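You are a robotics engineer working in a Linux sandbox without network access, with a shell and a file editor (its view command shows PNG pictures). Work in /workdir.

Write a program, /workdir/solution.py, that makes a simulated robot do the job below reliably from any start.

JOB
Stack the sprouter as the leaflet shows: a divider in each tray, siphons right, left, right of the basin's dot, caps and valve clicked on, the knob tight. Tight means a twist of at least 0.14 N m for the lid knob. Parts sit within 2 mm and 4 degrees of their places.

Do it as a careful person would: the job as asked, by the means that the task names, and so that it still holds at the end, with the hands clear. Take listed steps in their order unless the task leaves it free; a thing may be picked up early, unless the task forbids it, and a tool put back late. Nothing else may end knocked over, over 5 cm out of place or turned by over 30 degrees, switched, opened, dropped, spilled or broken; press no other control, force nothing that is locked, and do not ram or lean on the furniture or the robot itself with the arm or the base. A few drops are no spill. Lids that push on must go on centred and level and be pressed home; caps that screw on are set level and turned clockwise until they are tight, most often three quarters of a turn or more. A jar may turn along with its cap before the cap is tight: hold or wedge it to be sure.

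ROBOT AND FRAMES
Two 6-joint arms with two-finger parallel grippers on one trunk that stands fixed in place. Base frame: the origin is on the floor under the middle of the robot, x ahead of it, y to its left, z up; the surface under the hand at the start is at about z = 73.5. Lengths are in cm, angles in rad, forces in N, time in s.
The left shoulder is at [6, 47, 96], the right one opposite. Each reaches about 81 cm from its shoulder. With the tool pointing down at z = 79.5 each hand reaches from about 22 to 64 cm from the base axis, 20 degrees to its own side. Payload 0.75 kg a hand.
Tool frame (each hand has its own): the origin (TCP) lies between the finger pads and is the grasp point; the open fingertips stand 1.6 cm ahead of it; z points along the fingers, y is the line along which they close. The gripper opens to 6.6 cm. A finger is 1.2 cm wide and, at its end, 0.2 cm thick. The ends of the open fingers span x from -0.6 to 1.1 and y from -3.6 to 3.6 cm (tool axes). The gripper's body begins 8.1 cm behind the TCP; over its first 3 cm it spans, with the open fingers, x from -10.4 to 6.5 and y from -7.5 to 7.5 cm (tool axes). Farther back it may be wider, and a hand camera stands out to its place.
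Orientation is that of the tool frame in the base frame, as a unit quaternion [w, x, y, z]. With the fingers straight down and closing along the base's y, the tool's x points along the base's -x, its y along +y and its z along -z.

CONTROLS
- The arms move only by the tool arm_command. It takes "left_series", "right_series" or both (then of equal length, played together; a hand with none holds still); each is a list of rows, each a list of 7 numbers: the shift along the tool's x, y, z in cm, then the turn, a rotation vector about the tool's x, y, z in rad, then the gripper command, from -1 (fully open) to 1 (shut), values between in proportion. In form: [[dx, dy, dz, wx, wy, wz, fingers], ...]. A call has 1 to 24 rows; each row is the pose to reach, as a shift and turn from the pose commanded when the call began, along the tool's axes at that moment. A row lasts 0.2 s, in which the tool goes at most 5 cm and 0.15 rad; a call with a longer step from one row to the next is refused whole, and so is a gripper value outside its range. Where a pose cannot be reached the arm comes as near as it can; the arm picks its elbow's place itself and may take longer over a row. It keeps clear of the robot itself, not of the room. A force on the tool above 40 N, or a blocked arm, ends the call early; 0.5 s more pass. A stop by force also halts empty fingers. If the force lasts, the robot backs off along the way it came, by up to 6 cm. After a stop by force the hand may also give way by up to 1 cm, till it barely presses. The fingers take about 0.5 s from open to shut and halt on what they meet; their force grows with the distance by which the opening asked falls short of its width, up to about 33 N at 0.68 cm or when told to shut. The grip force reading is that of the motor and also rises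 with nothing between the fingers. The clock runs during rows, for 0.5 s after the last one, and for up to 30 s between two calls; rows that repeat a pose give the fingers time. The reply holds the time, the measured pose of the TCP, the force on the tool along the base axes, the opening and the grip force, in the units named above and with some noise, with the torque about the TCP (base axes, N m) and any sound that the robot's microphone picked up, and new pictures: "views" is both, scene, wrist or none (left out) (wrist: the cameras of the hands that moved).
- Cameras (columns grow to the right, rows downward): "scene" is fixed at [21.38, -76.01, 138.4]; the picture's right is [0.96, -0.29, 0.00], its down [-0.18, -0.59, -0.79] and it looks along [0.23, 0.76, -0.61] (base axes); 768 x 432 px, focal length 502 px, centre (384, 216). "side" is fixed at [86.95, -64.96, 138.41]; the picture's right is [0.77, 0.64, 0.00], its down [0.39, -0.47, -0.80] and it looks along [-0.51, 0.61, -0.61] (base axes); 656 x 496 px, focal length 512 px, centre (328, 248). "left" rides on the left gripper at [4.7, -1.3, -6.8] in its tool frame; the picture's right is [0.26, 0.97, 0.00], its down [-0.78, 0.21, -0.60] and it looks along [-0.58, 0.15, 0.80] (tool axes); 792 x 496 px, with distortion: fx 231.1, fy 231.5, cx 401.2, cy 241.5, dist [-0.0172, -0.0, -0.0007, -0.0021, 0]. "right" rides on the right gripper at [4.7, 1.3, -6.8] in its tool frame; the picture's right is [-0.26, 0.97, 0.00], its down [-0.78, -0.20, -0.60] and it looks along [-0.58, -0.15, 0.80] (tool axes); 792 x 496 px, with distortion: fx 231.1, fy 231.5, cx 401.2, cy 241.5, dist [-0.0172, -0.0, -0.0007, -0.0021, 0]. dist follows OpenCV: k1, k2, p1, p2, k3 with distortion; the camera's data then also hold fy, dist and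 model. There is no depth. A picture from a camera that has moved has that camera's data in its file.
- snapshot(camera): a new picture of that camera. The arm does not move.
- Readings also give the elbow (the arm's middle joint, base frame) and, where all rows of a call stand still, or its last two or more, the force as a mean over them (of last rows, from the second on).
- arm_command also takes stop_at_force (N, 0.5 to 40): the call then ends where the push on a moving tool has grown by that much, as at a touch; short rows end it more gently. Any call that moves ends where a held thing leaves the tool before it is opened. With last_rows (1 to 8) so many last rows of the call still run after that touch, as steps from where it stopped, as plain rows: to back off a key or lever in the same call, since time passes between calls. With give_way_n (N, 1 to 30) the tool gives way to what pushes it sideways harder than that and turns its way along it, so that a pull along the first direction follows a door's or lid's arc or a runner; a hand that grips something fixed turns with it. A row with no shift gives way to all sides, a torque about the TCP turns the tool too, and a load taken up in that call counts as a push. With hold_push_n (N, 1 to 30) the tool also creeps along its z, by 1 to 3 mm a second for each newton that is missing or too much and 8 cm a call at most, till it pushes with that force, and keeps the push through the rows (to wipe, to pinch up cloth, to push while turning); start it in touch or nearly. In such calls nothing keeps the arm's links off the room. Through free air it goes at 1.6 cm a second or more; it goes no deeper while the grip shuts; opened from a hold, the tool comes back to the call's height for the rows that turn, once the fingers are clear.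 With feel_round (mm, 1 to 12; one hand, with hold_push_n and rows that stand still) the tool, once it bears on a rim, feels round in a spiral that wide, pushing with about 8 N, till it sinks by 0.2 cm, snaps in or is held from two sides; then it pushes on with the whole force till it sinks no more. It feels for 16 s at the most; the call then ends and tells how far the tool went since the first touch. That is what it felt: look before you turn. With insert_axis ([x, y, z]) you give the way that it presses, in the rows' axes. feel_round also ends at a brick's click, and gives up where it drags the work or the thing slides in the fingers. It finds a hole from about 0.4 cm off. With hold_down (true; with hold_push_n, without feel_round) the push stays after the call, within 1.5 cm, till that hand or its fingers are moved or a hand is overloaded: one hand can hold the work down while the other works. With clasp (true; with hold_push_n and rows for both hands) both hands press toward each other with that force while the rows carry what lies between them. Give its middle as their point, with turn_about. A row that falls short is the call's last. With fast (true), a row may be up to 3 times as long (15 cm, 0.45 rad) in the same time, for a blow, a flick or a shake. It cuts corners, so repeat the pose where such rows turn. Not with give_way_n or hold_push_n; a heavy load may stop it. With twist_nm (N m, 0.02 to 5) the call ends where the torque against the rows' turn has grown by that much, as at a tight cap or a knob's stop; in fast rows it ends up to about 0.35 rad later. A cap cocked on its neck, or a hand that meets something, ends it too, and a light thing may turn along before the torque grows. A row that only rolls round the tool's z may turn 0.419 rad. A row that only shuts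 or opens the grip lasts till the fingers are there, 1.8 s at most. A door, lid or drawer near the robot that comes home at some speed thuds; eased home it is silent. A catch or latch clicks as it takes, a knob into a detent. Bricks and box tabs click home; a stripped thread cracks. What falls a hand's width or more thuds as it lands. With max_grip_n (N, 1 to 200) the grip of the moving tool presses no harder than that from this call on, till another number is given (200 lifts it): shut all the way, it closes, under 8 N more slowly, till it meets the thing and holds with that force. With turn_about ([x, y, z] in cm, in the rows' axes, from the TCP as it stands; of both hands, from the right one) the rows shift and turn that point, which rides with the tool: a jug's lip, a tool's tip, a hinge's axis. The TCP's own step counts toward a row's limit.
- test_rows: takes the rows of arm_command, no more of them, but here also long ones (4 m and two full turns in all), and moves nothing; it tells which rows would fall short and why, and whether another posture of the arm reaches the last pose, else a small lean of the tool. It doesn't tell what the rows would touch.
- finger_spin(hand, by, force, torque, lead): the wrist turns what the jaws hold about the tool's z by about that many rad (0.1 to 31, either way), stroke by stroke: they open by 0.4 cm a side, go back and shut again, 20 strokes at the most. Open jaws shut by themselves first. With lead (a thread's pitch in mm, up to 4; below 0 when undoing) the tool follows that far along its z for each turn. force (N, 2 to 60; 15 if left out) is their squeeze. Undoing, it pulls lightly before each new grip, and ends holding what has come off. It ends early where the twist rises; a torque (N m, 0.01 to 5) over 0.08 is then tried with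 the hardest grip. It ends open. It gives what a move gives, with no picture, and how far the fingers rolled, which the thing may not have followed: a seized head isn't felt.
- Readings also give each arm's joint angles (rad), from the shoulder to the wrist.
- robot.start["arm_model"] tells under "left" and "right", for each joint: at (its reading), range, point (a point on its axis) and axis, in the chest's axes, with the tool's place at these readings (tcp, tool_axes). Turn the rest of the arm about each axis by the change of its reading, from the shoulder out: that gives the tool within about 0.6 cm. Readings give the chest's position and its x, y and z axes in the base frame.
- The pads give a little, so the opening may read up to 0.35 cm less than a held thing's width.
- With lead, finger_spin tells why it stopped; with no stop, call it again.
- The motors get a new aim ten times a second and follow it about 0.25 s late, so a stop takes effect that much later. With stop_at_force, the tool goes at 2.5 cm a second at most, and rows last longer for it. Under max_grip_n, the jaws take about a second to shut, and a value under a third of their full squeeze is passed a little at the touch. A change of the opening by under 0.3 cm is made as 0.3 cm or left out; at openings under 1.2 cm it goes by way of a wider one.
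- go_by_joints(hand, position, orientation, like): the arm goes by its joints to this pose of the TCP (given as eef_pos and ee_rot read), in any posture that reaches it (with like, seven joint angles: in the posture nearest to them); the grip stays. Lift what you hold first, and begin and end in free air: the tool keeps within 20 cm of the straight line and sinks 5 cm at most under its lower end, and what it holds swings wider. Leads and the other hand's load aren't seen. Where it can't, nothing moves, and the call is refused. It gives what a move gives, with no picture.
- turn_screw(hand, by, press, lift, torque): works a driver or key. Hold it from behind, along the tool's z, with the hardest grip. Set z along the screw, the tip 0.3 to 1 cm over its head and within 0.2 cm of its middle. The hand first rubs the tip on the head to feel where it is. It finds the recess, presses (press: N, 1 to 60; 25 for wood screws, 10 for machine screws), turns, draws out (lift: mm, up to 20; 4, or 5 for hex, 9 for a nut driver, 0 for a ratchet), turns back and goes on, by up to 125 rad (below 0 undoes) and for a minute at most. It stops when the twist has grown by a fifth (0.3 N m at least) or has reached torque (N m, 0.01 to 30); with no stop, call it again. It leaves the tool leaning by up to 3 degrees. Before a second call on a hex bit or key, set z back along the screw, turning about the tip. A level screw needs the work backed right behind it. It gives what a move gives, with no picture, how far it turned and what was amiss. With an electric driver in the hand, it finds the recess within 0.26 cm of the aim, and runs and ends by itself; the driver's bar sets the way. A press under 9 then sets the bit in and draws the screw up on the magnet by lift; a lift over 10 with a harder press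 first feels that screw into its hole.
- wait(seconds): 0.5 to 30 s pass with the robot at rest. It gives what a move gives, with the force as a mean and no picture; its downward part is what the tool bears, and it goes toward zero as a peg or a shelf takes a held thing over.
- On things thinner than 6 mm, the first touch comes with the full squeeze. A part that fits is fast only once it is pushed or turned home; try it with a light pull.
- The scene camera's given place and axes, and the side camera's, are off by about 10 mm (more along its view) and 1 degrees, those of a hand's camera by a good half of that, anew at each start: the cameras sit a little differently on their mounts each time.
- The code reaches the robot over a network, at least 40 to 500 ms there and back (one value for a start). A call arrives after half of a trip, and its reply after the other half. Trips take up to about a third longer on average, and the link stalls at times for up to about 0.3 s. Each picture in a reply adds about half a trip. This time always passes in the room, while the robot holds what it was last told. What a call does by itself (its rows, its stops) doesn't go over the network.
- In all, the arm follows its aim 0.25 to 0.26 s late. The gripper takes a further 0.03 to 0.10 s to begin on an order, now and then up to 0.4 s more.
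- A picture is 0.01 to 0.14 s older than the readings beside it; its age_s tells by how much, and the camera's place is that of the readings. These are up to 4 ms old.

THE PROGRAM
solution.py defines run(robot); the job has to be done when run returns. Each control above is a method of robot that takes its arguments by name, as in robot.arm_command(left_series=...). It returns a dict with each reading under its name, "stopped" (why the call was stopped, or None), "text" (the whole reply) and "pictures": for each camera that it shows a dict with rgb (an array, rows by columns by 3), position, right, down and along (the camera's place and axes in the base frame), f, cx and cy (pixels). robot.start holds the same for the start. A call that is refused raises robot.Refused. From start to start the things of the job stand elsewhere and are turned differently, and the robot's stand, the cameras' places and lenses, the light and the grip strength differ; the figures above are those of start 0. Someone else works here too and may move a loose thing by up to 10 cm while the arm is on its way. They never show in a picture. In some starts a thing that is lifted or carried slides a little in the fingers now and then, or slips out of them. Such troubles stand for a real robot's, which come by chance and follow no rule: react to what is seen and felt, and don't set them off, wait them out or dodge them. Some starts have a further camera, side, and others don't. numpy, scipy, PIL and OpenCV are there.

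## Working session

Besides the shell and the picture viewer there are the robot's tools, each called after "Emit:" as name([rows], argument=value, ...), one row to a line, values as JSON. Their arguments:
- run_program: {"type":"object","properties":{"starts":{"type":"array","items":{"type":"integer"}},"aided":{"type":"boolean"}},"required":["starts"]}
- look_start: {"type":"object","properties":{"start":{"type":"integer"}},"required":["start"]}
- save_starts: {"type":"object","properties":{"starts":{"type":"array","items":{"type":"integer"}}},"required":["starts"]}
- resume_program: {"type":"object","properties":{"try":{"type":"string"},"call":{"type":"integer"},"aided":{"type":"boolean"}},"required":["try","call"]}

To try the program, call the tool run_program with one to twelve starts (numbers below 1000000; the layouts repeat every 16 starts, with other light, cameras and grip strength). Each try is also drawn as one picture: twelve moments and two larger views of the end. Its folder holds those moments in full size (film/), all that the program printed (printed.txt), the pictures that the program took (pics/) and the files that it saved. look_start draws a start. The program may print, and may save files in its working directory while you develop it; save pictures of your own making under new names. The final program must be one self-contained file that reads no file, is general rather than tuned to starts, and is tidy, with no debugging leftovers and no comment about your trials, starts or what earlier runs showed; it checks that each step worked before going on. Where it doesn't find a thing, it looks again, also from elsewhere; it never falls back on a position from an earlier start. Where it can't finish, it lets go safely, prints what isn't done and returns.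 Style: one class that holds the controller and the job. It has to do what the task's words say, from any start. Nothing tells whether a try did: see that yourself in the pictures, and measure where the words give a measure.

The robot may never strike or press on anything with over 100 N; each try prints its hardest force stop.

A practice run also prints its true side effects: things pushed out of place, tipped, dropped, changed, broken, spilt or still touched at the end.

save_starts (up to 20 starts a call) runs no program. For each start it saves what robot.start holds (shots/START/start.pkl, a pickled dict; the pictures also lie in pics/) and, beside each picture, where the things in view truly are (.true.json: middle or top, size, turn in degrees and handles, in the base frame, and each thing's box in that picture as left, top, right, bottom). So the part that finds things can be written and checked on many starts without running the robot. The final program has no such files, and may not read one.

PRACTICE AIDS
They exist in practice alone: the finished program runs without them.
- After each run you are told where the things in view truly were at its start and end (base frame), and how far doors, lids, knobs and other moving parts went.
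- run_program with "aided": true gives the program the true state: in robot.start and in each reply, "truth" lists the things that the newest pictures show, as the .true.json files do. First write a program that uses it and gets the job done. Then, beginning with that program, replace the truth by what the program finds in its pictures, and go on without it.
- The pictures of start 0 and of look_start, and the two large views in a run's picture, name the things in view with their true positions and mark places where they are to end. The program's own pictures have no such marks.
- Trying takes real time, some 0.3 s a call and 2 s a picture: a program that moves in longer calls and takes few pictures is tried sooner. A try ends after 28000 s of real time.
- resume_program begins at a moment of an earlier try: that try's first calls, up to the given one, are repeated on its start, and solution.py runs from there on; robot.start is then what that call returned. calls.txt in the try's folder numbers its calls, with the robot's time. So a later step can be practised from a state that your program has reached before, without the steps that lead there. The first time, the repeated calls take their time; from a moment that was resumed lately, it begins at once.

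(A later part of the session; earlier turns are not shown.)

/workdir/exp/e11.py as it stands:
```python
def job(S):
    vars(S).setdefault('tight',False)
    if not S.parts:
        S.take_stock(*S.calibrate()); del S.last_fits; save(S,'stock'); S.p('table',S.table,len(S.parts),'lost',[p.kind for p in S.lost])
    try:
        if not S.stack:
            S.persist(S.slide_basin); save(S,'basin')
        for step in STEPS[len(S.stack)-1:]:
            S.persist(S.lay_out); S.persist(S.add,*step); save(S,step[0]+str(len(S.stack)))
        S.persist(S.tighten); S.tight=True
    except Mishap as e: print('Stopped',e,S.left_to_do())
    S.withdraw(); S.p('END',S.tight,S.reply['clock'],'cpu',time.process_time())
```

Emit:
resume_program(try="015_start9", call=607, aided=true)

```text
start 9: the program ran to its end; ended at 2075 s after 244 calls; force stops 0; side effects: none; picture: runs/018_start9/film.png
truly, at the start (base frame, cm): sprouter basin middle [48.7, 5.0, 75.5], turned -72.0 degrees; seed tray middle [36.6, 25.8, 76.3], turned -95.0 degrees; tray divider middle [53.5, -31.4, 75.6], turned -76.0 degrees; seed tray middle [34.7, 43.7, 76.3], turned 179.0 degrees; tray divider middle [54.3, -34.8, 75.6], turned -76.0 degrees; seed tray middle [51.5, 24.6, 76.3], turned -95.0 degrees; tray divider middle [55.1, -38.2, 75.6], turned -76.0 degrees; water tank middle [56.3, 47.2, 76.6], turned 22.0 degrees; sprouter lid middle [48.8, -13.0, 75.9], turned 41.0 degrees; siphon cap middle [37.7, -20.5, 75.3], turned 6.0 degrees; siphon cap middle [33.7, -23.5, 75.3], turned 35.0 degrees; siphon cap middle [40.8, -32.1, 75.3], turned 53.0 degrees; drip valve middle [26.5, -21.4, 74.5], turned -162.0 degrees; lid knob middle [32.4, -30.1, 75.9], turned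 77.0 degrees; sprouter parts board middle [46.3, -29.5, 74.4], turned -76.0 degrees; sprouter parts board middle [44.7, 32.5, 74.0], turned -95.0 degrees
truly, at the end (base frame, cm): sprouter basin middle [33.9, 0.5, 75.5], turned -89.0 degrees; seed tray middle [33.9, 0.5, 78.8], turned -90.0 degrees; seed tray middle [33.9, 0.5, 85.0], turned -91.0 degrees; seed tray middle [33.9, 0.5, 81.9], turned 90.0 degrees; water tank middle [34.0, 0.5, 88.6], turned -91.0 degrees; sprouter lid middle [60.8, 0.4, 76.9], turned 128.0 degrees; drip valve middle [34.0, 0.5, 88.3], turned -73.0 degrees; lid knob middle [59.7, -0.5, 75.4], turned -90.0 degrees; sprouter parts board middle [44.7, 32.5, 74.0], turned -95.0 degrees; sprouter parts board middle [46.4, -29.5, 74.4], turned -76.0 degrees; napkin middle [63.1, -54.4, 75.7], its own corners [[73.9, -54.6, 74.1], [64.1, -50.8, 73.5], [52.1, -51.8, 73.6], [61.0, -60.2, 73.6]], 16% lying open
nearest checkpoint ['/workdir/runs/015_start9/ck_knob14_607_1527.1_28.32_3.55.pkl'] 1527.1
Mishap: the knob does not get tight
Mishap: the knob is not between the fingers
Mishap: the knob is not where it was
Mishap: the knob is not between the fingers
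Mishap: the knob is not between the fingers
Mishap: the knob is not where it was
Mishap: the knob is not where it was
Mishap: the knob is out of reach
Stopped a step failed again and again ['tighten the knob']
```

```bash
cd /workdir; cut -c1-200 runs/018_start9/dbg.txt
```

```text
610   fit knob/2 0.41 seen 2.0: 0.4 0.1 -1.2 0
610 GRAB knob right [33.6 -0.  94.5] lean 0 to [33.6 -0.  94.4]
612   fit knob/1 0.48 seen 1.0: 0.4 0.2 1 0
617   miss -0.4 1.5 2.2 0.8 0.3 -0.1
619   push 10 0.3 0.1 -0.6 0.2 -0.1 0 F [-0.3, -1.0, 7.7]
620   roll 1.7 q5 -0.8 z 96.15 F 8.3 M 0.07
621   roll 1.7 q5 0.89 z 96.09 F 7.4 M 0.02
622   roll 1.21 q5 2.11 z 96.06 F 13.3 M 0.06
625   roll -4.61 q5 -2.5 z 95.62 F -4.2 M -0.01
628   push 10 0.3 0.3 -0.4 0 -0.1 0 F [2.3, 2.3, 11.2]
629   roll 1.7 q5 -0.81 z 95.88 F 9.3 M 0.05
630   roll 1.7 q5 0.89 z 95.86 F 2.5 M 0.03
631   roll 1.21 q5 2.1 z 95.83 F 12.8 M 0.04
634   roll -4.6 q5 -2.5 z 95.89 F 1.6 M -0.02
637   push 10 0 0 -0.1 0.1 -0.1 0 F [-2.3, -4.1, 5.6]
638   roll 1.7 q5 -0.81 z 95.93 F 10.5 M 0.03
639   roll 1.7 q5 0.89 z 95.89 F 7.9 M 0.01
640   roll 1.21 q5 2.1 z 95.87 F 12.0 M 0.07
643   roll -4.6 q5 -2.5 z 95.76 F 1.8 M 0.02
646   push 10 0 0.4 -0.5 0.1 0 0.1 F [1.3, 2.9, 10.1]
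647   roll 1.7 q5 -0.81 z 95.53 F 8.2 M 0.01
648   roll 1.7 q5 0.89 z 95.52 F 8.0 M 0.04
649   roll 1.21 q5 2.11 z 95.48 F 10.5 M 0.04
652   roll -4.61 q5 -2.5 z 95.76 F 0.8 M 0.0
655   push 10 -0.2 -0.3 -4.4 -0.5 0.1 0 F [-5.6, -7.8, 0.1]
656   roll 1.7 q5 -0.8 z 95.52 F 1.6 M 0.04
657   roll 1.7 q5 0.9 z 95.48 F 9.2 M 0.08
658   roll 1.2 q5 2.1 z 95.45 F 10.2 M 0.05
661   roll -4.6 q5 -2.5 z 95.53 F -0.6 M 0.0
664   push 10 0 0 -0.6 0.1 -0.1 0 F [-0.9, -1.7, 6.6]
665   roll 1.7 q5 -0.81 z 96.2 F 11.9 M 0.09
666   > stopped in row 5 (right hand): the torque grew by the amount asked
666   roll 1.7 q5 -0.47 z 96.21 F 1.5 M -0.13
667   roll 0.03 q5 -0.47 z 96.26 F 0.1 M 0.0
668   > stopped in row 3 (right hand): the torque grew by the amount asked
668   roll 1.7 q5 -0.38 z 96.23 F 0.8 M -0.04
669   roll 0.03 q5 -0.37 z 96.43 F -0.3 M 0.03
670   > stopped in row 3 (right hand): the torque grew by the amount asked
670   roll 1.7 q5 -0.28 z 96.19 F 4.9 M -0.08
671   roll 0.03 q5 -0.28 z 96.48 F -2.1 M 0.01
672   > stopped in row 2 (right hand): the torque grew by the amount asked
672   roll 1.7 q5 -0.26 z 96.44 F 1.5 M -0.03
673   roll 0.03 q5 -0.24 z 96.73 F -4.1 M 0.01
674   > stopped in row 3 (right hand): the torque grew by the amount asked
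674   roll 1.7 q5 -0.22 z 96.52 F 1.1 M 0.01
675   roll 0.03 q5 -0.19 z 96.54 F -2.7 M 0.02
676   > stopped in row 3 (right hand): the torque grew by the amount asked
676   roll 1.7 q5 -0.15 z 96.51 F 0.9 M 0.0
677   roll 0.03 q5 -0.14 z 96.56 F -2.7 M 0.11
678   > stopped in row 3 (right hand): the torque grew by the amount asked
678   roll 1.7 q5 -0.11 z 96.59 F 1.3 M 0.01
679   roll 0.03 q5 -0.09 z 96.59 F -1.5 M 0.04
680   > stopped in row 3 (right hand): the torque grew by the amount asked
680   roll 1.7 q5 -0.08 z 96.51 F 1.4 M -0.02
681   roll 0.03 q5 -0.05 z 96.71 F 2.2 M 0.05
682   > stopped in row 3 (right hand): the torque grew by the amount asked
682   roll 1.7 q5 0.02 z 96.64 F 1.0 M 0.0
683   roll 0.03 q5 0.04 z 96.72 F -3.6 M 0.02
684   roll 1.7 q5 1.74 z 96.77 F -0.3 M 0.0
685   roll 0.36 q5 2.09 z 96.71 F 2.3 M 0.02
688   roll -4.58 q5 -2.49 z 97.17 F -1.1 M -0.02
691   push 10 0.2 0.2 0 0 -0.1 0.2 F [5.1, 8.9, 8.2]
692   roll 1.7 q5 -0.82 z 96.8 F 1.1 M 0.0
693   > stopped in row 13 (right hand): the torque grew by the amount asked
693   roll 1.7 q5 0.21 z 96.69 F 5.2 M -0.06
694   roll 0.03 q5 0.22 z 96.7 F -0.6 M 0.0
695   roll 1.7 q5 1.92 z 96.83 F 0.2 M 0.02
696   roll 0.18 q5 2.1 z 96.81 F -0.8 M 0.0
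699   roll -4.59 q5 -2.5 z 97.7 F 1.5 M 0.0
702   push 10 0.3 0.3 0.2 0 0 0.2 F [0.5, 0.5, 1.0]
703   roll 1.7 q5 -0.81 z 97.17 F -4.3 M 0.02
704   roll 1.7 q5 0.88 z 97.26 F 6.4 M 0.1
705   roll 1.22 q5 2.09 z 97.13 F -0.5 M 0.11
708   roll -4.59 q5 -2.5 z 97.59 F -2.7 M 0.03
711   push 10 -0.6 -1 1.8 -0.1 0.1 0.2 F [-5.9, -10.4, -3.6]
712   roll 1.7 q5 -0.81 z 96.78 F -4.1 M 0.0
713   roll 1.7 q5 0.89 z 96.83 F 1.9 M 0.02
714   roll 1.21 q5 2.09 z 96.78 F 4.4 M 0.11
717   roll -4.58 q5 -2.49 z 97.49 F -2.8 M -0.02
718 MISHAP Mishap('the knob does not get tight')
723   fit knob/2 0.43 seen 2.0: -2.6 -0.7 -1.3 0
723 GRAB knob right [33.4 -0.1 94.3] lean 0 to [33.4 -0.1 94.3]
725   fit knob/1 0.49 seen 1.0: 0.2 0.1 0.7 0
728   miss 0.1 -0.3 2.3 -0.1 0.2 -0.1
730   push 10 -0.1 0.1 -0.2 -0.1 0.1 0 F [-0.6, -1.0, 5.9]
731   > stopped in row 2 (right hand): the torque grew by the amount asked
731   roll 1.7 q5 -2.49 z 96.14 F 0.0 M -0.04
732   roll 0.03 q5 -2.48 z 96.12 F 0.7 M 0.02
733   > stopped in row 3 (right hand): the torque grew by the amount asked
733   roll 1.7 q5 -2.39 z 96.22 F 3.4 M -0.05
734   roll 0.03 q5 -2.38 z 96.22 F 0.2 M 0.01
735   > stopped in row 3 (right hand): the torque grew by the amount asked
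735   roll 1.7 q5 -2.34 z 96.25 F -0.2 M 0.01
736   roll 0.03 q5 -2.32 z 96.25 F 1.7 M 0.06
737   > stopped in row 3 (right hand): the torque grew by the amount asked
737   roll 1.7 q5 -2.27 z 96.31 F 2.0 M 0.04
738   roll 0.03 q5 -2.26 z 96.33 F -2.3 M 0.04
739   > stopped in row 3 (right hand): the torque grew by the amount asked
739   roll 1.7 q5 -2.15 z 96.36 F 3.6 M -0.01
740   roll 0.03 q5 -2.13 z 96.37 F -2.5 M -0.01
741   > stopped in row 3 (right hand): the torque grew by the amount asked
741   roll 1.7 q5 -1.96 z 96.37 F 6.3 M -0.09
742   roll 0.03 q5 -1.95 z 96.41 F -2.9 M 0.03
743   > stopped in row 5 (right hand): the torque grew by the amount asked
743   roll 1.7 q5 -1.73 z 96.39 F 4.3 M -0.01
744   roll 0.03 q5 -1.73 z 96.39 F 3.0 M 0.1
745   roll 1.7 q5 -0.02 z 96.52 F -3.5 M 0.0
746   roll 1.7 q5 1.69 z 96.32 F 0.8 M 0.03
747   roll 0.41 q5 2.1 z 96.31 F -1.2 M 0.04
750   roll -4.59 q5 -2.5 z 97.04 F -4.8 M -0.02
753   push 10 0.1 0.2 -0.4 0.1 -0.1 0.1 F [-1.7, -3.4, 1.6]
754   roll 1.7 q5 -0.82 z 96.5 F -0.8 M 0.03
755   roll 1.7 q5 0.88 z 96.61 F 1.7 M -0.01
756   roll 1.22 q5 2.09 z 96.49 F 7.9 M 0.07
759   roll -4.58 q5 -2.5 z 97.15 F 0.6 M -0.03
761 MISHAP Mishap('the knob is not between the fingers')
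766   fit knob/2 0.07 seen 2.0: -3.4 -7.8 0.6 0
766 MISHAP Mishap('the knob is not where it was')
773   fit knob/3 0.10 seen 3.0: 10 -6.5 -2.5 0
773 SEARCH knob True [36.3  3.2 94.7] [-0.03 -0.06  1.  ] [([36.8, 3.5, 94.6], 0)]
777   fit knob/2 0.45 seen 2.0: -0.7 -1.2 -0.3 3.9
777 GRAB knob left [36.3  3.1 94.6] lean 0 to [36.3  3.1 94.6]
779   fit knob/1 0.47 seen 1.0: 0 -0.2 -0.2 0
781   miss 0.2 0 1.9 0.3 -0.1 0
783   push 10 0.3 0.1 -0.9 0.2 0.1 0.1 F [-6.1, 7.8, 0.9]
784   > stopped in row 16 (left hand): the torque grew by the amount asked
784   roll 1.7 q5 -1.09 z 96.35 F 3.4 M -0.06
785   roll 0.03 q5 -1.09 z 96.36 F 2.7 M 0.04
786   roll 1.7 q5 0.62 z 96.4 F -0.3 M -0.01
787   roll 1.48 q5 2.1 z 96.38 F 0.9 M 0.0
790   roll -4.58 q5 -2.49 z 97.17 F -4.4 M -0.04
793   push 10 -0.2 0.3 -0.1 0 0 0.7 F [-0.4, 1.8, 0.3]
794   roll 1.7 q5 -0.83 z 97.0 F 0.6 M -0.02
795   roll 1.7 q5 0.86 z 96.92 F 3.4 M 0.11
796   roll 1.24 q5 2.11 z 96.97 F -0.1 M 0.01
799   roll -4.61 q5 -2.5 z 97.82 F 0.9 M -0.02
801 MISHAP Mishap('the knob is not between the fingers')
806   fit knob/2 0.41 seen 2.0: 10.2 -1.7 -0.7 0
806 GRAB knob left [37.3  2.9 94.6] lean 0 to [37.3  2.9 94.6]
808   fit knob/1 0.53 seen 1.0: 0 -0.5 0 0
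813   miss 0.9 0.6 -0.7 0.1 -0.1 0.2
815   push 10 0.1 0.1 -0.4 -0.1 -0.1 0 F [1.2, -2.9, 8.5]
816   > stopped in row 19 (left hand): the torque grew by the amount asked
816   roll 1.7 q5 -0.82 z 96.01 F 1.0 M -0.01
817   roll 0.03 q5 -0.81 z 96.01 F 1.7 M 0.06
818   roll 1.7 q5 0.89 z 96.0 F 7.9 M 0.07
819   roll 1.21 q5 2.11 z 96.03 F 0.5 M 0.04
822   roll -4.61 q5 -2.5 z 96.56 F 1.7 M -0.01
825   push 10 0 0 -0.1 0 0 0 F [4.7, -6.8, 3.1]
826   roll 1.7 q5 -0.81 z 96.73 F 1.6 M 0.03
827   roll 1.7 q5 0.89 z 96.61 F 2.2 M 0.03
828   roll 1.21 q5 2.1 z 96.57 F -0.2 M 0.05
831   roll -4.6 q5 -2.5 z 97.2 F 1.1 M 0.04
833 MISHAP Mishap('the knob is not between the fingers')
838   fit knob/2 0.07 seen 2.0: 2.4 -8.1 4.3 0
838 MISHAP Mishap('the knob is not where it was')
841   fit knob/3 0.12 seen 3.0: 9.4 -3.7 -0.6 0
841 SEARCH knob True [ 41.8 -34.3  94.5] [0.97 0.24 0.09] [([59.7, -0.5, 75.4], 137)]
843 MISHAP Mishap('the knob is not where it was')
848   fit knob/3 0.13 seen 3.0: -3.8 18.3 0.3 5.8
848 SEARCH knob True [54.3 -1.7 95.1] [ 0.84  0.54 -0.02] [([59.7, -0.5, 75.4], 137)]
848 MISHAP Mishap('the knob is out of reach')
851 END False 2075.1 cpu 4.678865968
```

```bash
cd /workdir; wc -l src/*.py fin/*.py exp/x.py exp/e11.py dev/harness.py
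```

```text
  168 src/a_head.py
  205 src/b_shapes.py
  206 src/c_see.py
  164 src/d_find.py
  202 src/e_move.py
  150 src/f_plan.py
   70 src/g_start.py
  235 src/h_handle.py
  222 src/i_job.py
    9 fin/z_run.py
   66 exp/x.py
   12 exp/e11.py
   43 dev/harness.py
 1752 total
```

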